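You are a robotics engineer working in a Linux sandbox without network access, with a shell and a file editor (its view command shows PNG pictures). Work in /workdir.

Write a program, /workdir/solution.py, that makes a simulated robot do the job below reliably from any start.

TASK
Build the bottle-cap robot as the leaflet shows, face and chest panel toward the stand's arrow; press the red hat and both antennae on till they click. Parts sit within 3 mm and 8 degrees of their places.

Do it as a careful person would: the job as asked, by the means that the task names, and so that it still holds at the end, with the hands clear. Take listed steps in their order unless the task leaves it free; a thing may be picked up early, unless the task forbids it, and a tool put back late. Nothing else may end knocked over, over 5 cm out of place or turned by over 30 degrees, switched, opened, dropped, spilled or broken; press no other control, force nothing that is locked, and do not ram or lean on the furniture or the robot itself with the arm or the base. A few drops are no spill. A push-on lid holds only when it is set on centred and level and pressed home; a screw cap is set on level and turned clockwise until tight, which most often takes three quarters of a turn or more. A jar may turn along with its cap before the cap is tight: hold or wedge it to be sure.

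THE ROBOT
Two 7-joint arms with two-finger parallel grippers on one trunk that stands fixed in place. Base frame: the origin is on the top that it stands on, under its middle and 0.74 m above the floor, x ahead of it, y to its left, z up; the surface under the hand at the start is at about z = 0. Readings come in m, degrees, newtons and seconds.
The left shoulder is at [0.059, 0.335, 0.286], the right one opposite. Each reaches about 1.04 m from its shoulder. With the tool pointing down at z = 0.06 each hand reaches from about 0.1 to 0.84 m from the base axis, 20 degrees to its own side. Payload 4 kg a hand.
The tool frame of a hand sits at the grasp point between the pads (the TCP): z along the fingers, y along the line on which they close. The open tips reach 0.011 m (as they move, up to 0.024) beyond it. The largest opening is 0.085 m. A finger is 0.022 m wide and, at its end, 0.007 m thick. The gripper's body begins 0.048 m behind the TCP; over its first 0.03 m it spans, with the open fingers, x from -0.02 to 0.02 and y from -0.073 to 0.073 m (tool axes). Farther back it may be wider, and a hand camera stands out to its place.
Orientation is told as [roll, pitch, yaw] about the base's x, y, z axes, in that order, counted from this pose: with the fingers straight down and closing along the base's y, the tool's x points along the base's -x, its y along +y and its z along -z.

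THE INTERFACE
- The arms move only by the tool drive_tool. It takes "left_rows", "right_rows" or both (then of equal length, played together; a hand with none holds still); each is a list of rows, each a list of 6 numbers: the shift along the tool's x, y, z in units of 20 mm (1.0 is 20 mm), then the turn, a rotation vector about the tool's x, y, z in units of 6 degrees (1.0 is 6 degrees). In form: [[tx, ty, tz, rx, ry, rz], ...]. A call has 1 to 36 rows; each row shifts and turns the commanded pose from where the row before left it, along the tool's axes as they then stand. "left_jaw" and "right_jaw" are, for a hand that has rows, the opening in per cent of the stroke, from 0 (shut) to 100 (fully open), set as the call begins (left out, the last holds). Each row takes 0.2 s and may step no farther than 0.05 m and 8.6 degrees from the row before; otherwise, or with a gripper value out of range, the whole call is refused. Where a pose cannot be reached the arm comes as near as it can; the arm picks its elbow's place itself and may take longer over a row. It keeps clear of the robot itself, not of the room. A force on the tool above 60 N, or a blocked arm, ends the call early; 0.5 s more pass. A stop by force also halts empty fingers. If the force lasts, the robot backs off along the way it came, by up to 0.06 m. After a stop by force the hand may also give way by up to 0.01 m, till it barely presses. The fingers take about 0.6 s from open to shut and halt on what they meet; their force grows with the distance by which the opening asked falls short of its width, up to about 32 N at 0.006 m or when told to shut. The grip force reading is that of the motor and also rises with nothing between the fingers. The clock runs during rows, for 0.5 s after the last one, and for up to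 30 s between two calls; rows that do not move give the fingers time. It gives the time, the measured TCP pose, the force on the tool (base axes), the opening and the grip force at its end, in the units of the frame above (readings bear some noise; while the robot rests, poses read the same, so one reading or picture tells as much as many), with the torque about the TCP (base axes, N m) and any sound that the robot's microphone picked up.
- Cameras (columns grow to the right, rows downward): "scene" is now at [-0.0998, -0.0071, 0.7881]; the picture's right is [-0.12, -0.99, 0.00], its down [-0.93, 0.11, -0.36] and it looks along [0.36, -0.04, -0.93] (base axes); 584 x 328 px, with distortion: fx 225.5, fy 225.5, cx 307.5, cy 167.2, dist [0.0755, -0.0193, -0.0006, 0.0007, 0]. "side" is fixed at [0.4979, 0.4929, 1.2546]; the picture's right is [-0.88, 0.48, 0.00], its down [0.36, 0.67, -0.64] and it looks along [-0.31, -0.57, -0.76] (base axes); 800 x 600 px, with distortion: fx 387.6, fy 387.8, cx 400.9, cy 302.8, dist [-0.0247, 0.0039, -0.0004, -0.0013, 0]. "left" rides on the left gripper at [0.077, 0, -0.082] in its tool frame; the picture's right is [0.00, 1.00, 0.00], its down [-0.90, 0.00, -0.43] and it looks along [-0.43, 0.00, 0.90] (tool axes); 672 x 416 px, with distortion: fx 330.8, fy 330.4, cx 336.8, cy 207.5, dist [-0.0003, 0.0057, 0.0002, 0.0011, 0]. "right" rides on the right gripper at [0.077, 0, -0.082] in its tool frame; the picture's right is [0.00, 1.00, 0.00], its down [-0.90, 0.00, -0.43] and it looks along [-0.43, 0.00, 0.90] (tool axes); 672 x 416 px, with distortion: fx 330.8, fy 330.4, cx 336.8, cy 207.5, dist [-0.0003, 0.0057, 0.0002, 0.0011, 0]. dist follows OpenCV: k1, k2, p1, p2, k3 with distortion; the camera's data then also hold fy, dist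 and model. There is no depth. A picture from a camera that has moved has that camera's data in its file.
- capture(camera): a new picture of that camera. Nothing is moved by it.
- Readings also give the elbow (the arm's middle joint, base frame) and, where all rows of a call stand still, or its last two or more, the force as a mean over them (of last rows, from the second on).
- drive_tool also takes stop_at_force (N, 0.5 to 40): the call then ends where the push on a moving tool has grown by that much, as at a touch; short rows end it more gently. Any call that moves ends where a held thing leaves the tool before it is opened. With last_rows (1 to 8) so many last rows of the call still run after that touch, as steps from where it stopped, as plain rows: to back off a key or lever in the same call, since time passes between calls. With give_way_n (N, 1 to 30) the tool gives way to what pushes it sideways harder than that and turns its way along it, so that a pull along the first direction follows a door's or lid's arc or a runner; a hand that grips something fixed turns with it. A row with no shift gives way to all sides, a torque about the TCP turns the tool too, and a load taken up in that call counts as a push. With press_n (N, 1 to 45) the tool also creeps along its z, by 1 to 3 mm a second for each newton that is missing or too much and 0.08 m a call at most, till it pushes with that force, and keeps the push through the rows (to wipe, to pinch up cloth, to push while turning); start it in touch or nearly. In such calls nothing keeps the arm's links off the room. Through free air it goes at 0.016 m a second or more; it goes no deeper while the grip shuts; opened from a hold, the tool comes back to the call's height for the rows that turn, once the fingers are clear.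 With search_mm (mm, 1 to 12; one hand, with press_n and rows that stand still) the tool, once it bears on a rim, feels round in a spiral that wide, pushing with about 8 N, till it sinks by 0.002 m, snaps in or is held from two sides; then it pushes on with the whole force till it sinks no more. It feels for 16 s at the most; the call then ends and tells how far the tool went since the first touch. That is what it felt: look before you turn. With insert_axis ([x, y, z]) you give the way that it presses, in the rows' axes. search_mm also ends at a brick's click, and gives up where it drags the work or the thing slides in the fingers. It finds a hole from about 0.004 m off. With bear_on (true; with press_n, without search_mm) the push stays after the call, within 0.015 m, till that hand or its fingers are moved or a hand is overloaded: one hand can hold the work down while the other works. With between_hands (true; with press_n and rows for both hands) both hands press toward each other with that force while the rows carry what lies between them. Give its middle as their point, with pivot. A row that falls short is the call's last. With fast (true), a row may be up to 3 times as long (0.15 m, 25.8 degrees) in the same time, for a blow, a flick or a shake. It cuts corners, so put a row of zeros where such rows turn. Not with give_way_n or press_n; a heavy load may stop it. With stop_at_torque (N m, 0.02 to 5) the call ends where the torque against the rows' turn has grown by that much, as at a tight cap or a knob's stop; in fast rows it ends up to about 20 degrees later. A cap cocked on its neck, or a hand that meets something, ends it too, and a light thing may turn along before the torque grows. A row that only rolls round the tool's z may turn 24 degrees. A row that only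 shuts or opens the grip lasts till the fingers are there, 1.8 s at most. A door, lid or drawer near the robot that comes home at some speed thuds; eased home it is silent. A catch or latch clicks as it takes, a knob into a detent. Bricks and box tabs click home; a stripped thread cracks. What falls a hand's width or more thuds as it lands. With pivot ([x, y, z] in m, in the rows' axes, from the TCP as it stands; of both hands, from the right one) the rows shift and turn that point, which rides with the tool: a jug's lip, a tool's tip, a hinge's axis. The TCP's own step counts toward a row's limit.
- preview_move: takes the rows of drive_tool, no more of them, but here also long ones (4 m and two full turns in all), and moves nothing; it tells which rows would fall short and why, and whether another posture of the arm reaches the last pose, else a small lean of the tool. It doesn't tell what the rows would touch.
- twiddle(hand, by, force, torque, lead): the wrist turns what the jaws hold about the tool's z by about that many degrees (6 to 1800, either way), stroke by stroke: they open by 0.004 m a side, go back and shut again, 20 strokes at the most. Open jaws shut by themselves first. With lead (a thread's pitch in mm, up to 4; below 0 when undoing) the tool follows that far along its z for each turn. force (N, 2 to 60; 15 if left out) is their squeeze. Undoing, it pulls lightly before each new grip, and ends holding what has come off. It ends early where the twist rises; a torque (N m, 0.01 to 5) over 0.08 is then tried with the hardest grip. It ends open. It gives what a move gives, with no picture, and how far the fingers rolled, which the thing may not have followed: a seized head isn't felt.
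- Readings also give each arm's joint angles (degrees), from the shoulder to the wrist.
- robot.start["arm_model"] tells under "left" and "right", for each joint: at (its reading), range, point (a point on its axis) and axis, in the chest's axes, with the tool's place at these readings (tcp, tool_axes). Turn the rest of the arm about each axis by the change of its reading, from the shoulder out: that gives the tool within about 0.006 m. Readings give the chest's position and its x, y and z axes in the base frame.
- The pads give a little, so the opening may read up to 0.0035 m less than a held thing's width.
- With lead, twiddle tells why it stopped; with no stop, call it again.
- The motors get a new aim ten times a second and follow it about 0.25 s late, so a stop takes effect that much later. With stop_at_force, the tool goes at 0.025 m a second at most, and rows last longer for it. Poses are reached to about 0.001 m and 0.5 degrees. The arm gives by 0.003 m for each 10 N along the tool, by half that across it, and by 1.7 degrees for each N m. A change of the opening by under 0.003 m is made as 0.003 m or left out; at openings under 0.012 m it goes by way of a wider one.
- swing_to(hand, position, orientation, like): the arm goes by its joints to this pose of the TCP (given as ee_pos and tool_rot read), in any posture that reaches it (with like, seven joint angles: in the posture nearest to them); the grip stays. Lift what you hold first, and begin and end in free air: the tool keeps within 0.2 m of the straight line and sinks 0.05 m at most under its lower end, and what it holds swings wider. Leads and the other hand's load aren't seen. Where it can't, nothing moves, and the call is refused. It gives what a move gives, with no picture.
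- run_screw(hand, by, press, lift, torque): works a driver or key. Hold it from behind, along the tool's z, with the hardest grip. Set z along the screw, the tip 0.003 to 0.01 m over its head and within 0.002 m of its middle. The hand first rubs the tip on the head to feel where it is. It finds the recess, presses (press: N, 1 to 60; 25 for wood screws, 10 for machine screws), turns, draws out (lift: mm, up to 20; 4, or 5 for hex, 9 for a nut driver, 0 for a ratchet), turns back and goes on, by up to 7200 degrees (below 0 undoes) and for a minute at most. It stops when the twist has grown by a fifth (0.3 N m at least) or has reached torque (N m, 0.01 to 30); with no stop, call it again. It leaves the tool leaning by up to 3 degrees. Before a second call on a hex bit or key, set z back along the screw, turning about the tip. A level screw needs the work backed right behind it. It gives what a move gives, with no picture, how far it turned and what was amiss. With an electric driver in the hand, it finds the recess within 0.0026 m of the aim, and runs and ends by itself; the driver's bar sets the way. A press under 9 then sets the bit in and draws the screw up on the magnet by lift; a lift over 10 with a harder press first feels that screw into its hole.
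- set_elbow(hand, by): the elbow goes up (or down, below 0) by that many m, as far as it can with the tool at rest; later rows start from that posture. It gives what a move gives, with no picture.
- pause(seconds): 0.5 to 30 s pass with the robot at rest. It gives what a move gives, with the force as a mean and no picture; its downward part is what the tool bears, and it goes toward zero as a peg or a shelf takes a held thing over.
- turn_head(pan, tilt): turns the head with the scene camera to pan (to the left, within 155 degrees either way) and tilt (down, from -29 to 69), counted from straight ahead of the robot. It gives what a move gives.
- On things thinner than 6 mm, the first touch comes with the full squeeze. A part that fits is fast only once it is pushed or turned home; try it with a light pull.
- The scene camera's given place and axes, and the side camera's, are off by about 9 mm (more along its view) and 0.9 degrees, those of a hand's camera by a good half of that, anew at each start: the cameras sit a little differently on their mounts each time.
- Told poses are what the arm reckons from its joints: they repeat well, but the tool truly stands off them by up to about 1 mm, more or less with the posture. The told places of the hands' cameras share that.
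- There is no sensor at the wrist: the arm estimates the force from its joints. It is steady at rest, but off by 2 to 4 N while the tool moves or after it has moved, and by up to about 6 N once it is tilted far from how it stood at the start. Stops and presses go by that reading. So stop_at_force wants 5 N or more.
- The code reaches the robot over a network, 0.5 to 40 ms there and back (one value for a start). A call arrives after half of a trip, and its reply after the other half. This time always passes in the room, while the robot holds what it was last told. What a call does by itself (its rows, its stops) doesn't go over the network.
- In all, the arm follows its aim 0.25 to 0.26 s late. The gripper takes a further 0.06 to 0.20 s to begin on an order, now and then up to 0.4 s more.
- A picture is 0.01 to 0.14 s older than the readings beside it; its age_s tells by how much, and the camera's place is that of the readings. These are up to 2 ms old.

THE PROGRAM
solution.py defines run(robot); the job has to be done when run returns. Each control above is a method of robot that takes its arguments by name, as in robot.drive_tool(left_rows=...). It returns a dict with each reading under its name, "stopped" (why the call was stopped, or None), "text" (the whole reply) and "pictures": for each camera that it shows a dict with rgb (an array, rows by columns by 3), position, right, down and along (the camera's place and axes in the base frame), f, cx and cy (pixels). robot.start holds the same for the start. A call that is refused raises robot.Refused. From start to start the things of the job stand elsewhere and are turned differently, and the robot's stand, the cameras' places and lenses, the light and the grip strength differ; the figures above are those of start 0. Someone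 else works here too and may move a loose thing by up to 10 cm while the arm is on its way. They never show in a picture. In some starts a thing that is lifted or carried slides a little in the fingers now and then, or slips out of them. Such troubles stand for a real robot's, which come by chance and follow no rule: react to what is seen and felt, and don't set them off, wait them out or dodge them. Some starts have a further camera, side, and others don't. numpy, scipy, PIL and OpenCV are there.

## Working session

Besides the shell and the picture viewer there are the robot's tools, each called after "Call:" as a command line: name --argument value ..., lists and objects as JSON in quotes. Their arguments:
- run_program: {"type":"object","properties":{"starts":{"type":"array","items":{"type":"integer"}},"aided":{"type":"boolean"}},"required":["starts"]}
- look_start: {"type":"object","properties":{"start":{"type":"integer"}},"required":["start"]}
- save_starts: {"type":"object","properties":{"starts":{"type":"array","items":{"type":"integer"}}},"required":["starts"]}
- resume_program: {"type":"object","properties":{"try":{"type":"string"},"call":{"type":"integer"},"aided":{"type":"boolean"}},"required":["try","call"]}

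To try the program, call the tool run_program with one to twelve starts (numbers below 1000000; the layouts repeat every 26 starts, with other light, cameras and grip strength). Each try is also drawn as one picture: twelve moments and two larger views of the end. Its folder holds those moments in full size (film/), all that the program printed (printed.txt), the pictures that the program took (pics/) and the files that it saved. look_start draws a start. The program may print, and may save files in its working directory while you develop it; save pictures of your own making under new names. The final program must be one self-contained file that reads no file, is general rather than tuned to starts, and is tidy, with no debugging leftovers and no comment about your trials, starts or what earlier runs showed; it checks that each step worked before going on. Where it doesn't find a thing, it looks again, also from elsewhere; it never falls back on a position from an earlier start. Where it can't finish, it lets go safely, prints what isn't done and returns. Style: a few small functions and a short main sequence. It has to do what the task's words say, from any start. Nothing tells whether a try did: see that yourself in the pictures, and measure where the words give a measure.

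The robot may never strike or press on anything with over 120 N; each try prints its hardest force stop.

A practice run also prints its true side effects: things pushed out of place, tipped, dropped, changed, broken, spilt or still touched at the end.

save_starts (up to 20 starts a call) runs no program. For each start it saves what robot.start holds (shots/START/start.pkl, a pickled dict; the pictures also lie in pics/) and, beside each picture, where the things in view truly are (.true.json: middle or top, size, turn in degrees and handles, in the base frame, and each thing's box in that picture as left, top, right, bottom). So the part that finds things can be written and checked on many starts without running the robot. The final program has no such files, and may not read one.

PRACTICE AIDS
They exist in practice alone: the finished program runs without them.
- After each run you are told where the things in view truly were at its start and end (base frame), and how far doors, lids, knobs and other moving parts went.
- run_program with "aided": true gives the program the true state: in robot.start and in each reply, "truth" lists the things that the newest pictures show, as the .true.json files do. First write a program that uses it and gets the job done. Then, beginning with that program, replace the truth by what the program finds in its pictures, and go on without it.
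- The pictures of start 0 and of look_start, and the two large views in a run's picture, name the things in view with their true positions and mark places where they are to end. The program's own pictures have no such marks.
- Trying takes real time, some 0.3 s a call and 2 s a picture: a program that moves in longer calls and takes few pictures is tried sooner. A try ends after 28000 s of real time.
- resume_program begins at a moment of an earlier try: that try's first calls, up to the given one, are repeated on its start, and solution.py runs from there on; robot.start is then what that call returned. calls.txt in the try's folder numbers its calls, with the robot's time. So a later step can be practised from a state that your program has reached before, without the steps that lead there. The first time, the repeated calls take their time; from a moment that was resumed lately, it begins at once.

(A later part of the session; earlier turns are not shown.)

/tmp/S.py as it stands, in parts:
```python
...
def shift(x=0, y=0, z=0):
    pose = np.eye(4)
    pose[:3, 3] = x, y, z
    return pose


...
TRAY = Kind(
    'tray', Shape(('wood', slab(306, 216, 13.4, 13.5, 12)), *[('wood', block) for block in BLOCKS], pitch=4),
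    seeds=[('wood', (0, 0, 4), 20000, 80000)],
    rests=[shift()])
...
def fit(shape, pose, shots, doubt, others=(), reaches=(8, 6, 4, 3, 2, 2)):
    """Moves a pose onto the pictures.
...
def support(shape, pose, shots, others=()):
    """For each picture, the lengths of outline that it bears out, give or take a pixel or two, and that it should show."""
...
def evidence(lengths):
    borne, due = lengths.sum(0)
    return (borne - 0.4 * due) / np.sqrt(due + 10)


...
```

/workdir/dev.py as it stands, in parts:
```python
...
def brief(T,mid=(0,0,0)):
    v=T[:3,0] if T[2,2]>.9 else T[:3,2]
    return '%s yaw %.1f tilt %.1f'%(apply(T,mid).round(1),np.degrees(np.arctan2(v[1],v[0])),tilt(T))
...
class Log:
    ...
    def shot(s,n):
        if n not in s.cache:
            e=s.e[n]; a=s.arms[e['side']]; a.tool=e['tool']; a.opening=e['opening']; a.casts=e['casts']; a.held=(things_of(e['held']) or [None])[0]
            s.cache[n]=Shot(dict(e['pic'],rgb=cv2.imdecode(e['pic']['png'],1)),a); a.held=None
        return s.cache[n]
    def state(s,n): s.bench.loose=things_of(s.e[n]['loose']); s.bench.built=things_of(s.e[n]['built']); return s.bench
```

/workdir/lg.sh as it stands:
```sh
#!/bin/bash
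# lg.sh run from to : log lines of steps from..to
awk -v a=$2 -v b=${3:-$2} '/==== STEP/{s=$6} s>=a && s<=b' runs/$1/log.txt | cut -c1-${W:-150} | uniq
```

View /workdir/v/a.png

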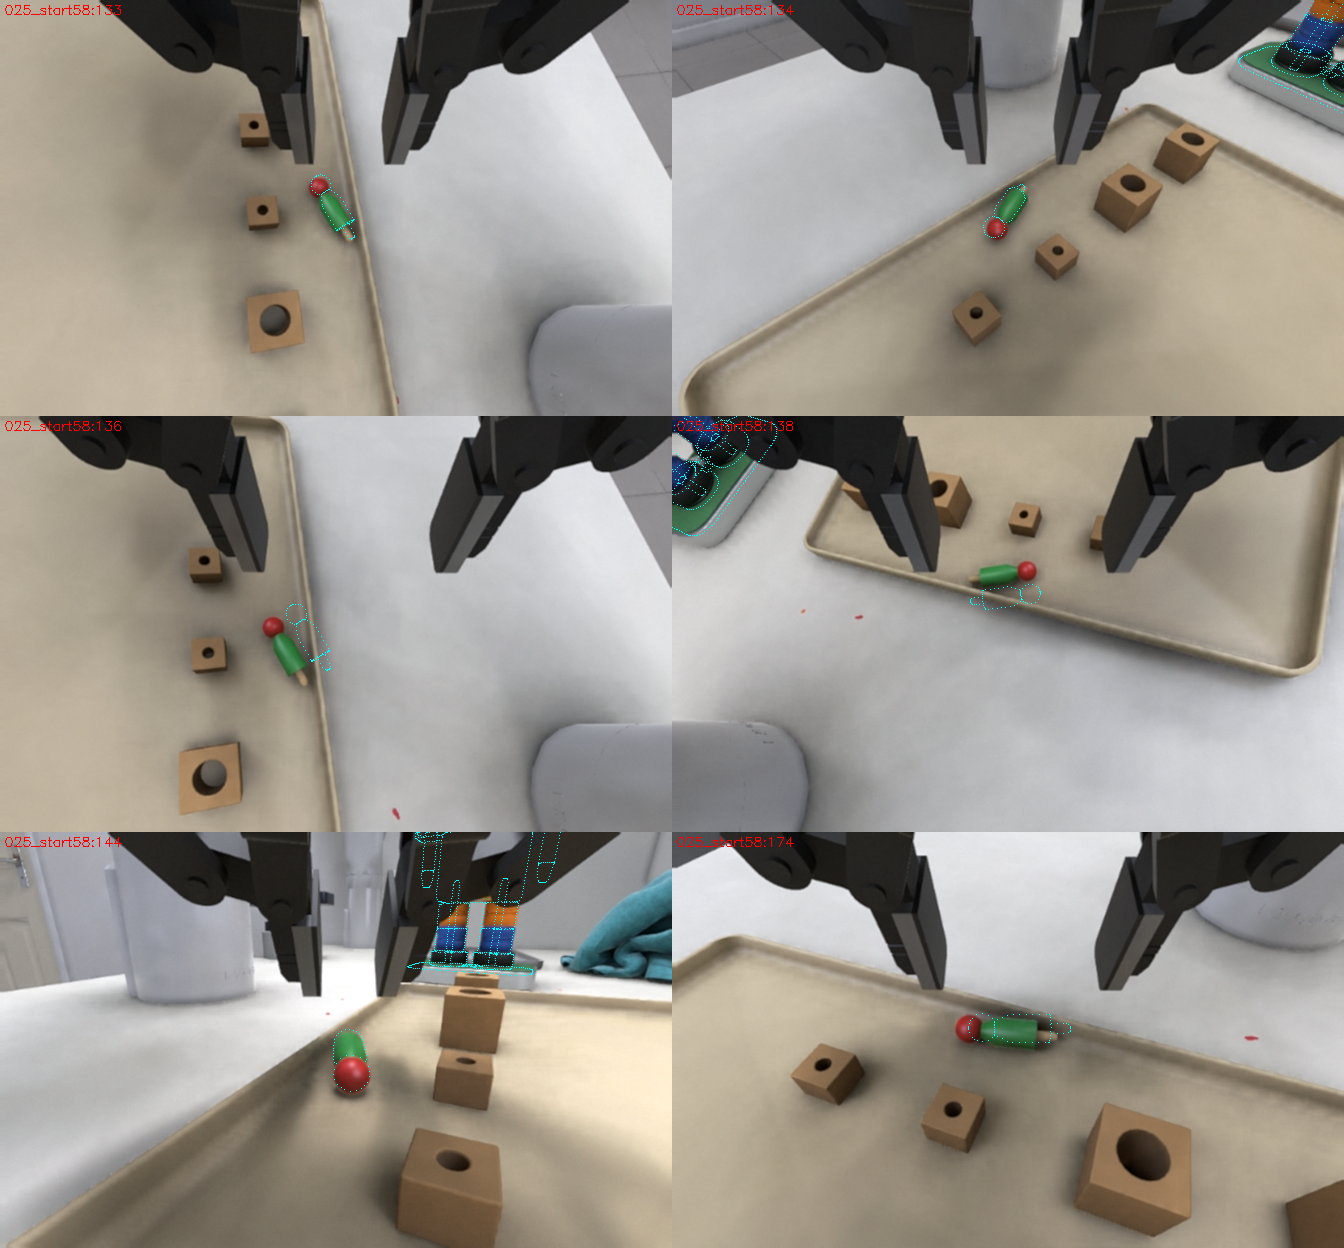

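```bash
cd /workdir; ls runs/025_start58 | head -20; cat > t53.py <<'E'
from dev import *
L=Log('025_start58')
for i in range(618,627):
    n,k,r=L.trace[i]; print(i+1,n,r.get('right_ee_pos'),r.get('right_tool_rot'),r.get('right_force'),r['stopped'])
for ns in ([133,134,135],[136,137,138],[139,140,141],[142,143,144],[169,170,171]):
    shots=[L.shot(n) for n in ns]; b=L.state(ns[0]); others=b.loose+b.built
    T=b.scenery[0].pose; print(ns,brief(T),support(TRAY.shape,T,shots,others).round(0).tolist())
    t=time.process_time(); res=[]
    for x,y in product((-30,-15,0,15,30),repeat=2):
        P=fit(TRAY.shape,shift(x,y)@T,shots,np.array([10,10,.5,.01,.01,3]),others,(16,12,8,5,3,2)); l=support(TRAY.shape,P,shots,others); res.append((evidence(l),x,y,brief(P),l.round(0).tolist()))
    for r in sorted(res,reverse=True)[:5]: print('   ',r)
    print(time.process_time()-t)
E
OMP_NUM_THREADS=1 python t53.py
```

```text
calls.txt
film
film.png
log.pkl
log.txt
pics
printed.txt
solution.py
619 capture None None None None
620 drive_tool [0.2056, -0.4929, 0.0976] [13.2, 7.2, 14.6] [-0.7, 2.7, -1.5] None
621 swing_to [0.1858, -0.4598, 0.0704] [-20.2, 0.1, -163.5] [-1.6, 0.3, -2.0] None
622 drive_tool [0.1858, -0.4595, 0.0376] [-20.2, 0.1, -163.6] [-0.5, 1.4, 0.1] stopped in row 8 (right hand): the force on the tool changed by as much as was asked; the commanded pose now lies on the row's line, as far along as the tool got
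623 drive_tool [0.1859, -0.4594, 0.0375] [-19.8, -0.2, -163.0] [-0.6, 1.1, 0.6] stopped in row 1 (right hand): the force on the tool changed by as much as was asked; the commanded pose now lies on the row's line, as far along as the tool got
624 drive_tool [0.2178, -0.4489, 0.0369] [-20.1, -0.3, -163.3] [-4.2, 0.1, 4.7] None
625 drive_tool [0.2172, -0.4487, 0.0668] [-20.0, -0.1, -163.3] [-0.2, 2.5, -3.1] None
626 drive_tool [0.2174, -0.4488, 0.0665] [-20.0, -0.1, -163.7] [0.0, 2.4, -2.7] None
627 swing_to [0.2076, -0.4794, 0.0992] [-12.9, 7.4, -106.5] [0.3, 1.4, -1.2] None
[133, 134, 135] [ 287.8 -479.7   -0.4] yaw -96.2 tilt 0.0 [[216.0, 266.0], [348.0, 455.0], [306.0, 409.0]]
    (np.float64(12.442747352830093), 0, 0, '[ 287.8 -479.7   -0.4] yaw -96.2 tilt 0.0', [[216.0, 266.0], [352.0, 455.0], [304.0, 409.0]])
    (np.float64(2.686784772104922), 0, -15, '[ 286.5 -491.    -0.9] yaw -96.2 tilt 0.0', [[153.0, 283.0], [166.0, 458.0], [210.0, 360.0]])
    (np.float64(0.3987058989159811), 0, 15, '[ 287.4 -469.9   -3.7] yaw -96.4 tilt 0.0', [[142.0, 284.0], [197.0, 448.0], [161.0, 482.0]])
    (np.float64(-0.3487008082271907), 0, -30, '[ 284.7 -507.4   -0.9] yaw -96.2 tilt 0.0', [[137.0, 295.0], [128.0, 464.0], [174.0, 368.0]])
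    (np.float64(-4.286416684472167), 0, 30, '[ 288.8 -452.    -3. ] yaw -96.0 tilt 0.0', [[65.0, 303.0], [115.0, 435.0], [145.0, 443.0]])
1.45191777
[136, 137, 138] [ 287.8 -479.7   -0.4] yaw -96.2 tilt 0.0 [[2.0, 249.0], [20.0, 457.0], [8.0, 394.0]]
    (np.float64(10.850549599577754), 30, 0, '[ 318.3 -470.4    0.2] yaw -96.1 tilt 0.0', [[225.0, 281.0], [372.0, 450.0], [194.0, 350.0]])
    (np.float64(9.93189278399061), 30, 15, '[ 318.2 -469.4   -0.5] yaw -96.2 tilt 0.0', [[216.0, 280.0], [342.0, 448.0], [201.0, 349.0]])
    (np.float64(-1.3533074317584795), 30, -15, '[ 315.7 -492.3   -1. ] yaw -96.2 tilt 0.0', [[117.0, 255.0], [141.0, 449.0], [106.0, 313.0]])
    (np.float64(-1.464229616288527), 30, -30, '[ 313.7 -510.6   -0.9] yaw -96.2 tilt 0.0', [[136.0, 291.0], [135.0, 421.0], [100.0, 334.0]])
    (np.float64(-3.202049141796055), 30, 30, '[ 319.3 -451.8   -2.9] yaw -96.4 tilt 0.0', [[112.0, 266.0], [135.0, 439.0], [69.0, 344.0]])
1.4473226089999995
[139, 140, 141] [ 287.8 -479.7   -0.4] yaw -96.2 tilt 0.0 [[24.0, 368.0], [27.0, 389.0], [8.0, 275.0]]
    (np.float64(8.733582574671122), 30, 15, '[ 317.1 -472.1    1.6] yaw -96.6 tilt 0.0', [[276.0, 427.0], [271.0, 363.0], [159.0, 263.0]])
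    (np.float64(5.756304480285745), 30, 0, '[ 317.  -473.4    2.4] yaw -96.3 tilt 0.0', [[233.0, 426.0], [243.0, 364.0], [132.0, 260.0]])
    (np.float64(-4.553411941398706), 30, 30, '[ 318.4 -452.8   -0.1] yaw -96.9 tilt 0.0', [[95.0, 387.0], [94.0, 351.0], [61.0, 248.0]])
    (np.float64(-5.021162732183713), 15, 15, '[ 302.3 -468.9    0.2] yaw -96.1 tilt 0.0', [[100.0, 379.0], [98.0, 363.0], [44.0, 261.0]])
    (np.float64(-5.641197681029022), 30, -30, '[ 314.7 -511.1    4. ] yaw -95.5 tilt 0.0', [[80.0, 364.0], [83.0, 338.0], [53.0, 285.0]])
1.3274757800000003
[142, 143, 144] [ 287.8 -479.7   -0.4] yaw -96.2 tilt 0.0 [[25.0, 290.0], [30.0, 373.0], [17.0, 365.0]]
    (np.float64(8.182216911071546), 30, 15, '[ 317.6 -473.     1.1] yaw -96.4 tilt 0.0', [[204.0, 308.0], [228.0, 348.0], [228.0, 344.0]])
    (np.float64(8.060327850553486), 30, 0, '[ 317.6 -473.     1.1] yaw -96.4 tilt 0.0', [[204.0, 308.0], [227.0, 348.0], [224.0, 344.0]])
    (np.float64(-2.4276853417693314), 30, -15, '[ 316.7 -496.1    2.9] yaw -96.1 tilt 0.0', [[83.0, 289.0], [93.0, 345.0], [130.0, 319.0]])
    (np.float64(-3.881466378832528), 30, 30, '[ 317.7 -457.    -0.9] yaw -97.3 tilt 0.0', [[64.0, 328.0], [84.0, 371.0], [140.0, 334.0]])
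    (np.float64(-5.400168277114351), 15, 15, '[ 302.2 -469.4    0.2] yaw -95.7 tilt 0.0', [[65.0, 323.0], [103.0, 376.0], [89.0, 392.0]])
1.3850705689999998
[169, 170, 171] [ 287.8 -479.7   -0.4] yaw -96.2 tilt 0.0 [[2.0, 408.0], [11.0, 455.0], [2.0, 375.0]]
    (np.float64(11.632951632376106), 30, 0, '[ 314.4 -472.4    1.7] yaw -95.9 tilt 0.0', [[351.0, 446.0], [398.0, 498.0], [124.0, 237.0]])
    (np.float64(3.604671477742568), 30, 15, '[ 315.  -466.8   -0.1] yaw -96.0 tilt 0.0', [[276.0, 453.0], [272.0, 523.0], [57.0, 225.0]])
    (np.float64(-0.5457243962853543), 30, 30, '[ 316.9 -449.2    1.9] yaw -95.9 tilt 0.0', [[220.0, 441.0], [174.0, 449.0], [56.0, 282.0]])
    (np.float64(-0.9393911790738838), 30, -15, '[ 312.5 -491.5    1.5] yaw -95.9 tilt 0.0', [[194.0, 457.0], [175.0, 432.0], [56.0, 254.0]])
    (np.float64(-2.0235798618984613), 15, -15, '[ 310.  -493.9    0.7] yaw -96.0 tilt 0.0', [[166.0, 457.0], [176.0, 421.0], [50.0, 276.0]])
1.3809290499999998
```

```bash
cd /workdir; for r in runs/025_*; do echo "## $r"; awk '/==== STEP/{s=$6} /SNAG|DRAG|thud|pop|blocked|in place False|not seen|above/{print s": "$0}' $r/log.txt | cut -c1-170 | grep -v 'met something on the way to the antenna' ; tail -1 $r/log.txt; done
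```

```text
## runs/025_start46
14: [635 1009s #138] SNAG there is no room to take the antenna that way
[710 1123s #152] END cpu 129 pictures 152
## runs/025_start55
9: [367 530s #88] SNAG there is no room to take the arm that way
9: [403 598s #94] SNAG there is no room to take the arm that way
11: [502 769s #116] SNAG the head is not where it was
14: [682 1068s #151]     swing_to ['heard: thud'] stopped (right hand): the held thing left the tool; the commanded pose is now the measured one
14: [682 1068s #151] SNAG the antenna slipped out of the fingers
[922 1537s #207] END cpu 155 pictures 207
## runs/025_start56
14: [644 997s #141] SNAG the head does not face the way of the arrow
[658 1037s #144] END cpu 81 pictures 144
## runs/025_start57
13: [544 865s #124] SNAG there is no room to take the antenna that way
13: [582 952s #130] SNAG there is no room to take the antenna that way
14: [654 1048s #143] DRAG antenna [ 188.9 -305.7    9.6] yaw 63.2 tilt 90.0 10.571280418873803 (array([17.85, -9.01,  0.  ]),)
14: [694 1145s #149] SNAG the fingers did not close on the antenna
14: [707 1196s #152] SNAG the antenna is not where it was
14: [720 1227s #155] DRAG antenna [ 191.9 -316.7    9.4] yaw 51.3 tilt 90.8 9.604151444938651 (array([ 15.6 , -12.51,   0.  ]),)
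14: [762 1342s #161]     swing_to ['heard: thud'] stopped (left hand): the held thing left the tool; the commanded pose is now the measured one
14: [762 1342s #161] SNAG the antenna slipped out of the fingers
14: [782 1393s #167] DRAG antenna [ 251.  -240.3    9.3] yaw 51.8 tilt 89.6 3.628457464588754 (array([ 15.72, -12.36,   0.  ]),)
14: [843 1569s #177] SNAG the antenna slipped out of the fingers
14: [885 1652s #184] SNAG the head does not face the way of the arrow
[897 1684s #187] END cpu 273 pictures 187
## runs/025_start58
14: [619 943s #136] DRAG antenna [ 194.4 -468.4    9.3] yaw -73.3 tilt 90.5 12.514349195154137 (array([32.57,  9.75,  0.  ]),)
14: [645 1003s #142] SNAG there is no room to take the antenna that way
14: [753 1240s #166] DRAG antenna [ 224.1 -457.8    9. ] yaw -73.1 tilt 89.8 16.387799931561023 (array([-15.12,  -9.82,   0.  ]),)
14: [786 1330s #172] SNAG the fingers did not close on the antenna
14: [801 1376s #175] SNAG the fingers did not close on the antenna
[804 1383s #175] END cpu 270 pictures 175
## runs/025_start59
[722 1116s #152] END cpu 159 pictures 152
## runs/025_start60
9: [386 605s #88] SNAG there is no room to take the arm that way
14: [740 1152s #154] SNAG the head does not face the way of the arrow
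[752 1188s #157] END cpu 123 pictures 157
## runs/025_start61
9: [393 583s #91] SNAG the arm is not where it was
11: [492 728s #113] SNAG the head is not where it was
[689 1001s #153] END cpu 83 pictures 153
## runs/025_start62
1: [110 249s #30] SNAG the stand is not where it was
[704 1089s #151] END cpu 91 pictures 151
## runs/025_start63
[706 1159s #148] END cpu 159 pictures 148
## runs/025_start64
[672 992s #145] END cpu 79 pictures 145
## runs/025_start65
1: [112 236s #30] SNAG the stand is not where it was
6: [285 440s #70] SNAG there is no room to take the orange leg piece that way
13: [626 948s #138] SNAG the left arm was held up
13: [680 1058s #143] SNAG the antenna does not click
[754 1170s #156] END cpu 109 pictures 156
```

```bash
cd /workdir; W=230 ./lg.sh 025_start65 13 13 | head -90; grep -h -A6 'DRAG' runs/02[0-9]_*/log.txt | grep -E 'DRAG|push short' | cut -c1-150 | head -70
```

```text
[606 903s #135] ==== STEP 13 antenna
[606 903s #135] TAKE antenna left cost 7.0 [ 276.6 -246.3    9.1] yaw 102.0 tilt 90.0 tilt 0/90 w 11.6 open 25.6
[617 922s #138] review [135, 136, 137] antenna missing [] tray [ 284.8 -266.8    2. ] yaw -90.3
       antenna [ 223.1 -350.6   12.9] yaw -36.6 tilt 90.2 sup 0.55/83
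       antenna [ 277.4 -248.8   11.5] yaw 102.6 tilt 90.9 sup 0.80/262
[619 924s #138]   push short 0.2 [-0.2  0.   0.1] z 31.0 load 1.2 open 25.5
[621 927s #138] taken, opening 11.5
[626 948s #138]     swing_to [] stopped (left hand): the force on the tool passed its limit at 79 N (the readings are from after the stop); the commanded pose is now the measured one
[626 948s #138] SNAG the left arm was held up
[637 986s #140] held moved [0.2 0.2 0.1] [ 0.1 -0.2 -0.3] 0.74/51
[640 989s #141] locate [138, 139, 140] ['head']
       stand [132.4  85.8  -0.6] yaw -18.8 tilt 0.1 0.00/0 0.00/0 0.00/0
       body [134.2  85.1  81.4] yaw -19.3 tilt 0.2 0.00/0 0.00/0 0.11/28
       head [135.1  87.  155.8] yaw -19.3 tilt 0.3 0.53/85 0.55/76 0.44/128
[640 989s #141] held moved [0.1 0.2 0.1] [ 0.3 -0.3 -0.3] 0.62/50
[643 993s #141]   push short 0.3 [ 0.3  0.  -0.1] z 208.7 load 0.6 open 11.5
[644 993s #141]   push short 1.3 [0.3 0.2 1.2] z 208.0 load 3.5 open 11.5
[645 994s #141]   push short 2.7 [0.3 0.1 2.7] z 207.5 load 7.3 open 11.5
[646 995s #141]   push short 4.4 [0.2 0.4 4.4] z 207.2 load 9.8 open 11.5
[647 996s #141] pressed False [ 95.5 100.8 208. ]
[654 1002s #143] locate [141, 142] ['head']
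       stand [132.4  85.8  -0.6] yaw -18.8 tilt 0.1 0.00/0 0.00/0
       body [134.2  85.1  81.4] yaw -19.3 tilt 0.2 0.06/68 0.00/0
       head [135.1  86.5 155.9] yaw -20.5 tilt 0.4 0.40/126 0.52/85
[654 1002s #143] in place True [141, 142] [-0.2  0.2  0.9] [ 0.4  0.1 -0.1] 0.72/62 0.85/86
[666 1043s #143]     drive_tool [] stopped in row 8 (left hand): the force on the tool changed by as much as was asked; the commanded pose now lies on the row's line, as far along as the tool got
[666 1043s #143]   push short 2.7 [-0.1 -0.3  2.6] z 254.3 load 3.6 open 0.0
[667 1044s #143]   push short 2.0 [ 0.1 -0.7  1.8] z 253.5 load 8.3 open 0.0
[668 1044s #143]   push short 3.5 [ 0.4 -1.   3.3] z 253.0 load 10.5 open 0.0
[669 1045s #143]   push short 5.4 [ 0.2 -1.4  5.2] z 252.9 load 15.4 open 0.0
[670 1046s #143]   push short 7.5 [ 0.2 -2.2  7.1] z 252.8 load 20.2 open 0.0
[671 1047s #143]   push short 9.5 [ 0.4 -2.8  9. ] z 252.7 load 25.1 open 0.0
[672 1048s #143]   push short 11.4 [ 0.5 -3.3 10.9] z 252.6 load 31.0 open 0.0
[673 1049s #143]   push short 13.3 [ 0.2 -3.4 12.8] z 252.5 load 32.9 open 0.0
[674 1050s #143]   push short 15.3 [ 0.4 -3.8 14.8] z 252.5 load 38.1 open 0.0
[675 1051s #143]   push short 17.3 [ 0.1 -4.5 16.7] z 252.4 load 41.1 open 0.0
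[676 1052s #143]   push short 19.5 [ 0.2 -5.2 18.7] z 252.4 load 46.2 open 0.0
[677 1053s #143]   push short 21.3 [-0.3 -6.2 20.3] z 252.0 load 50.4 open 0.0
[678 1055s #143] pressed False [114.9  93.  253.4]
[680 1058s #143] SNAG the antenna does not click
[683 1062s #143]   push short 2.1 [-0.1 -0.9  1.8] z 253.5 load 7.2 open 0.0
[684 1063s #143]   push short 2.0 [-0.1 -0.8  1.8] z 253.5 load 6.9 open 0.0
[685 1064s #143]   push short 3.7 [ 0.3 -1.2  3.4] z 253.1 load 10.5 open 0.0
[686 1064s #143]   push short 5.4 [ 0.2 -1.7  5.1] z 252.8 load 15.1 open 0.0
[687 1065s #143]   push short 7.6 [ 0.4 -2.6  7.1] z 252.8 load 20.3 open 0.0
[688 1066s #143]   push short 9.6 [ 0.5 -3.4  8.9] z 252.6 load 24.4 open 0.0
[689 1067s #143]     drive_tool ['heard: snap'] None
[689 1067s #143]   push short 10.9 [-0.7 -2.5 10.5] z 252.2 load 26.1 open 0.0
[690 1068s #143] pressed True [114.4  93.6 253.2]
[697 1074s #145] locate [143, 144] ['stand', 'head']
       stand [134.   85.6  -0.4] yaw -18.7 tilt 0.1 0.87/108 0.87/91
       body [135.7  84.8  81.6] yaw -19.2 tilt 0.2 0.47/138 0.26/130
       head [135.8  85.2 156.9] yaw -20.3 tilt 0.6 0.65/159 0.64/173
[697 1074s #145] in place True [143, 144] [ 0.2 -0.5  1.3] [-0.4  0.3 -0.6] 0.95/46 0.89/41
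[637 1082s #143] DRAG antenna [ 380.7 -580.8    9.6] yaw 86.0 tilt 90.9 5.7371064946909724 (array([-7.48, 18.03,  0.  ]),)
[642 1109s #143]   push short 6.3 [ 0.  -0.6  6.3] z 39.7 load 1.8 open 0.0
[643 1110s #143]   push short 6.6 [ 0.9 -0.4  6.5] z 39.9 load 0.8 open 0.0
[644 1113s #143]   push short 1.8 [-0.6 -0.4  1.6] z 39.5 load 4.9 open 0.0
[653 1142s #145] DRAG antenna [ 188.3 -306.     9. ] yaw 62.9 tilt 90.5 12.626510173507281 (array([15.46,  0.32,  0.  ]),)
[660 1173s #145]   push short 5.7 [-0.1 -0.6  5.6] z 39.3 load -0.2 open 0.0
[661 1174s #145]   push short 5.5 [ 0.1 -0.4  5.4] z 39.1 load 5.5 open 0.0
[662 1176s #145]   push short 2.3 [-0.8 -0.9  2. ] z 39.1 load 3.5 open 0.0
[617 952s #138] DRAG antenna [ 194.5 -468.3    9.2] yaw -74.5 tilt 89.3 12.309302563506906 (array([29.57, 15.93,  0.  ]),)
[620 969s #138]   push short 5.7 [ 0.4 -0.2  5.7] z 39.5 load 0.9 open 0.0
[621 970s #138]   push short 5.7 [ 0.2 -0.3  5.7] z 39.5 load 0.9 open 0.0
[622 974s #138]   push short 2.0 [-0.8 -0.3  1.8] z 39.3 load 7.1 open 0.0
[642 935s #139] DRAG antenna [ 161.8 -216.3    4.9] yaw -114.8 tilt 89.5 10.733492230448142 (array([-10.5, -14.9,   0. ]),)
[647 959s #139]   push short 6.0 [ 0.7 -0.   5.9] z 35.5 load 1.9 open 0.0
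[648 960s #139]   push short 5.9 [ 0.6 -0.1  5.8] z 35.4 load 0.8 open 0.0
[649 962s #139]   push short 1.3 [-0.8  0.1  1. ] z 34.4 load 3.3 open 0.0
[674 1027s #145] DRAG antenna [ 162.7 -217.6    5.1] yaw -111.1 tilt 89.5 10.16555996190263 (array([-11.6 , -14.59,   0.  ]),)
[679 1050s #145]   push short 5.5 [0.4 0.  5.5] z 35.3 load 2.5 open 0.0
[680 1051s #145]   push short 5.6 [ 0.9 -0.1  5.5] z 35.3 load 2.7 open 0.0
[681 1054s #145]   push short 1.0 [-0.8  0.6  0.1] z 33.4 load 1.7 open 0.0
[706 1127s #151] DRAG antenna [ 162.  -217.9    4.9] yaw -108.8 tilt 89.4 10.867948598327153 (array([-12.3 , -14.46,   0.  ]),)
[711 1151s #151]   push short 5.8 [0.2 0.  5.7] z 35.4 load 1.9 open 0.0
[712 1153s #151]   push short 5.8 [ 0.5 -0.1  5.7] z 35.4 load 1.8 open 0.0
[713 1155s #151]   push short 1.5 [-1.5  0.2  0.3] z 33.7 load 0.7 open 0.0
[734 1216s #156] DRAG antenna [ 161.8 -218.4    4.9] yaw -108.3 tilt 89.5 10.872025736898896 (array([-11.22,  20.4 ,   0.  ]),)
[739 1238s #156]   push short 5.8 [ 0.1 -0.1  5.8] z 35.4 load 2.3 open 0.0
[740 1240s #156]   push short 5.8 [0.3 0.1 5.8] z 35.4 load 2.1 open 0.0
[741 1243s #156]   push short 0.5 [-0.3 -0.4 -0.1] z 33.3 load 2.1 open 0.0
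[607 889s #134] DRAG antenna [ 223.  -244.3    8.8] yaw -46.2 tilt 90.3 9.382456153355843 (array([-15.21,  -5.  ,   0.  ]),)
[613 910s #134]   push short 7.1 [ 0.2 -0.6  7.1] z 39.5 load 0.5 open 0.0
[614 912s #134]   push short 7.2 [ 0.1 -0.4  7.2] z 39.6 load 1.3 open 0.0
[615 914s #134]   push short 2.4 [ 0.6 -1.3  1.9] z 39.5 load 5.6 open 0.0
[12 936s #3] DRAG antenna [ 161.8 -216.2    5. ] yaw -114.9 tilt 89.4 10.20595724944051 (array([-18.14,   8.43,   0.  ]),)
[17 960s #3]   push short 4.4 [ 0.5 -0.5  4.4] z 34.1 load 6.5 open 0.0
[18 960s #3]   push short 4.4 [ 0.5 -0.5  4.4] z 34.1 load 6.5 open 0.0
[19 963s #3]   push short 1.5 [ 0.3 -0.5  1.4] z 33.5 load 3.9 open 0.0
[654 1048s #143] DRAG antenna [ 188.9 -305.7    9.6] yaw 63.2 tilt 90.0 10.571280418873803 (array([17.85, -9.01,  0.  ]),)
[660 1074s #143]   push short 5.5 [ 0.9 -0.6  5.4] z 39.6 load 0.3 open 0.0
[661 1075s #143]   push short 5.0 [-0.1 -0.4  5. ] z 39.2 load 7.0 open 0.0
[662 1077s #143]   push short 2.4 [-0.6  0.4  2.3] z 39.5 load 3.8 open 0.0
[720 1227s #155] DRAG antenna [ 191.9 -316.7    9.4] yaw 51.3 tilt 90.8 9.604151444938651 (array([ 15.6 , -12.51,   0.  ]),)
[726 1251s #155]   push short 5.6 [ 0.9 -0.8  5.5] z 39.6 load 0.1 open 0.0
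[727 1252s #155]   push short 5.5 [ 1.  -0.2  5.4] z 39.5 load 7.8 open 0.0
[728 1254s #155]   push short 2.2 [-1.2  0.4  1.8] z 39.3 load 3.7 open 0.0
[782 1393s #167] DRAG antenna [ 251.  -240.3    9.3] yaw 51.8 tilt 89.6 3.628457464588754 (array([ 15.72, -12.36,   0.  ]),)
[788 1422s #167]   push short 6.7 [ 0.5 -0.4  6.7] z 39.7 load 1.6 open 0.0
[789 1423s #167]   push short 6.6 [ 0.5 -0.4  6.6] z 39.6 load 2.1 open 0.0
[790 1426s #167]   push short 1.9 [0.7 0.2 1.8] z 39.4 load 1.6 open 0.0
[619 943s #136] DRAG antenna [ 194.4 -468.4    9.3] yaw -73.3 tilt 90.5 12.514349195154137 (array([32.57,  9.75,  0.  ]),)
[622 962s #136]   push short 3.7 [0.  0.3 3.7] z 37.6 load 0.1 open 0.0
[623 963s #136]   push short 3.6 [0.1 0.4 3.6] z 37.5 load 0.6 open 0.0
[624 967s #136]   push short 1.7 [-0.7  0.7  1.4] z 36.9 load 4.7 open 0.0
[753 1240s #166] DRAG antenna [ 224.1 -457.8    9. ] yaw -73.1 tilt 89.8 16.387799931561023 (array([-15.12,  -9.82,   0.  ]),)
[756 1266s #166]   push short 5.7 [-0.6  0.5  5.7] z 39.3 load 0.4 open 0.0
[757 1267s #166]   push short 5.7 [-0.3  0.3  5.7] z 39.3 load 0.4 open 0.0
[758 1269s #166]   push short 2.6 [ 1.4 -1.2  1.9] z 39.2 load 3.5 open 0.0
```

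```bash
cd /workdir; cat > t54.py <<'E'
from dev import *
L=Log('025_start65')
b=L.state(137); arm=L.arms['left']
for i in range(619,637):
    n,k,r=L.trace[i]; print(i+1,n,k.get('hand'),np.round(k.get('like',[]),0),r.get('left_ee_pos'),r.get('left_joint angles'),r.get('left_force'),r.get('left_elbow'),r.get('right_joint angles'),r['stopped'])
print(L.trace[625][2]['text'])
E
OMP_NUM_THREADS=1 python t54.py; grep -n '^62[3-7]' runs/025_start65/calls.txt | cut -c1-200; ls runs/025_start65/film
```

```text
620 drive_tool None [] [0.2776, -0.2502, 0.0309] [68.5, 57.1, -1.7, 66.6, 1.7, 55.4, 7.2] [0.0, 1.0, 1.2] [0.195, 0.003, 0.5151] [0.4, -30.0, 0.2, 88.0, 1.1, 22.2, -1.0] None
621 drive_tool None [] [0.2776, -0.2501, 0.0466] [68.4, 55.8, -1.8, 66.3, 1.7, 57.0, 7.2] [-0.9, 1.4, 1.0] [0.193, 0.0081, 0.5229] [0.4, -30.0, 0.2, 88.0, 1.1, 22.1, -1.0] None
622 drive_tool None [] [0.277, -0.2498, 0.3016] [68.4, 45.8, -2.8, 38.4, 1.9, 94.9, 7.4] [1.4, 0.1, 0.1] [0.176, 0.0519, 0.5789] [0.4, -30.0, 0.2, 88.0, 1.1, 22.2, -1.0] None
623 swing_to left [54. 28. -2. 39.  3. 57. -9.] [0.498, -0.2759, 0.6046] [53.9, 28.3, -1.4, 39.2, 2.4, 56.1, -8.9] [0.1, 1.1, -1.3] [0.182, 0.1718, 0.656] [0.4, -30.0, 0.2, 88.0, 1.1, 22.1, -1.0] None
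624 swing_to left [ 39.  11.  -1.  39.   4.  18. -25.] [0.5308, -0.0562, 1.0131] [38.8, 10.9, -0.6, 39.4, 0.3, 18.4, -22.6] [2.9, -0.8, -0.1] [0.1251, 0.285, 0.699] [0.4, -30.0, 0.2, 88.0, 1.0, 22.1, -1.0] None
625 swing_to left [ 32.   2.  -0.  40.   2.  -1. -32.] [0.4203, 0.0997, 1.1753] [28.9, 2.3, -3.9, 39.2, -0.9, -0.5, -28.0] [2.9, -5.4, 0.3] [0.0771, 0.3269, 0.706] [0.5, -30.0, 0.2, 88.0, 1.0, 22.2, -1.0] None
626 swing_to left [ 24.  -7.  -0.  40.   5. -20. -42.] [0.4029, 0.1072, 1.1839] [31.3, 0.8, -1.1, 40.7, -4.3, -2.6, -27.2] [-11.0, -31.9, -4.0] [0.0679, 0.3311, 0.707] [0.2, -30.1, 0.6, 87.9, 1.1, 22.5, -1.0] stopped (left hand): the force on the tool passed its limit at 79 N (the readings are from after the stop); the commanded pose is now the measured one
627 swing_to left [ 81. -13.  -1.  42. -22. -12.  15.] [0.1048, 0.1868, 1.2663] [82.0, -12.9, -0.1, 41.7, -22.8, -12.8, 16.6] [3.3, -4.1, 0.5] [0.0519, 0.424, 0.6959] [-1.3, -31.8, 2.2, 88.9, 1.2, 18.9, -1.3] None
628 swing_to left [130. -27.  -0.  43. -40. -22.  57.] [0.1881, 0.3646, 1.2638] [125.9, -26.7, 2.5, 43.1, -39.5, -20.6, 50.3] [4.3, -1.4, -1.4] [0.1749, 0.4799, 0.662] [-1.4, -31.8, 2.1, 88.9, 1.2, 18.9, -1.3] None
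629 swing_to left [138.  -8.   2.  74. -14.  20.  36.] [-0.3479, -0.0274, 0.8478] [133.7, -7.5, -1.4, 74.2, -17.0, 20.1, 38.5] [2.2, 0.8, 0.3] [0.1019, 0.366, 0.703] [-1.4, -31.8, 2.2, 88.9, 1.2, 18.9, -1.3] None
630 swing_to left [150.  12.   1. 106.  12.  60.  22.] [-0.2408, 0.0881, 0.2499] [146.6, 11.6, -3.5, 105.9, 13.1, 59.7, 20.4] [-0.9, 0.7, -0.3] [-0.007, 0.2792, 0.6981] [-1.3, -31.8, 2.2, 88.9, 1.2, 18.9, -1.3] None
631 swing_to left [162.  31.   0. 137.  38. 100.   7.] [0.0837, 0.1417, 0.3409] [159.6, 30.7, -3.6, 137.1, 37.8, 100.9, 6.0] [2.0, -0.2, -1.2] [-0.1389, 0.2499, 0.6479] [-1.4, -31.8, 2.1, 88.9, 1.2, 18.9, -1.3] None
632 drive_tool None [] [0.0841, 0.1421, 0.281] [158.5, 43.1, -5.3, 138.1, 37.3, 91.4, -3.6] [1.7, 0.5, -0.4] [-0.205, 0.2201, 0.5936] [-1.3, -31.8, 2.2, 88.9, 1.2, 18.8, -1.3] None
633 pause None [] [0.084, 0.1421, 0.2812] [158.4, 42.9, -5.3, 138.1, 37.3, 91.5, -3.5] [1.5, 0.3, -0.6] [-0.204, 0.22, 0.595] [-1.4, -31.8, 2.1, 88.9, 1.2, 18.9, -1.3] None
634 capture None [] None None None None None None
635 drive_tool None [] [0.0668, 0.0947, 0.2811] [152.6, 43.0, -3.3, 132.0, 44.8, 95.1, 1.8] [2.0, 0.7, -0.3] [-0.192, 0.193, 0.5939] [-1.4, -31.8, 2.1, 88.9, 1.2, 18.9, -1.4] None
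636 pause None [] [0.0669, 0.095, 0.2811] [152.6, 43.0, -3.3, 132.1, 44.8, 95.1, 1.8] [2.1, 0.6, -0.1] [-0.192, 0.1938, 0.594] [-1.3, -31.8, 2.2, 88.9, 1.2, 18.9, -1.3] None
637 capture None [] None None None None None None
time: 948.1
left_ee_pos: [0.4029, 0.1072, 1.1839]
left_tool_rot: [157.2, 32.4, -70.5]
left_force: [-11.0, -31.9, -4.0]
left_moment: [-2.56, 0.36, 2.3]
left_opening: 0.0115
left_grasp_force: 33.8
left_joint angles: [31.3, 0.8, -1.1, 40.7, -4.3, -2.6, -27.2]
left_elbow: [0.0679, 0.3311, 0.707]
right_ee_pos: [0.4188, -0.3391, 0.8691]
right_tool_rot: [-177.0, 80.2, 2.2]
right_force: [-4.6, -11.1, -4.7]
right_moment: [-0.27, -0.21, 1.04]
right_opening: 0.0562
right_grasp_force: 0.1
right_joint angles: [0.2, -30.1, 0.6, 87.9, 1.1, 22.5, -1.0]
right_elbow: [-0.151, -0.336, 0.6498]
chest position: [-0.0005, -0.0009, 0.2857]
chest axes: [[1.0, -0.0002, 0.0016], [0.0002, 1.0, 0.0032], [-0.0016, -0.0032, 1.0]]
head pan, tilt: [-7.7, 64.1]
stops so far: 1, the hardest at 79 N
stopped (left hand): the force on the tool passed its limit at 79 N (the readings are from after the stop); the commanded pose is now the measured one
623:623 942.7 s swing_to
624:624 945.4 s swing_to
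625:625 947.1 s swing_to
626:626 948.1 s swing_to
627:627 968.9 s swing_to
00_0s.png
01_36s.png
02_73s.png
03_114s.png
04_197s.png
05_293s.png
06_365s.png
07_512s.png
08_705s.png
09_874s.png
10_1023s.png
11_1170s.png
```

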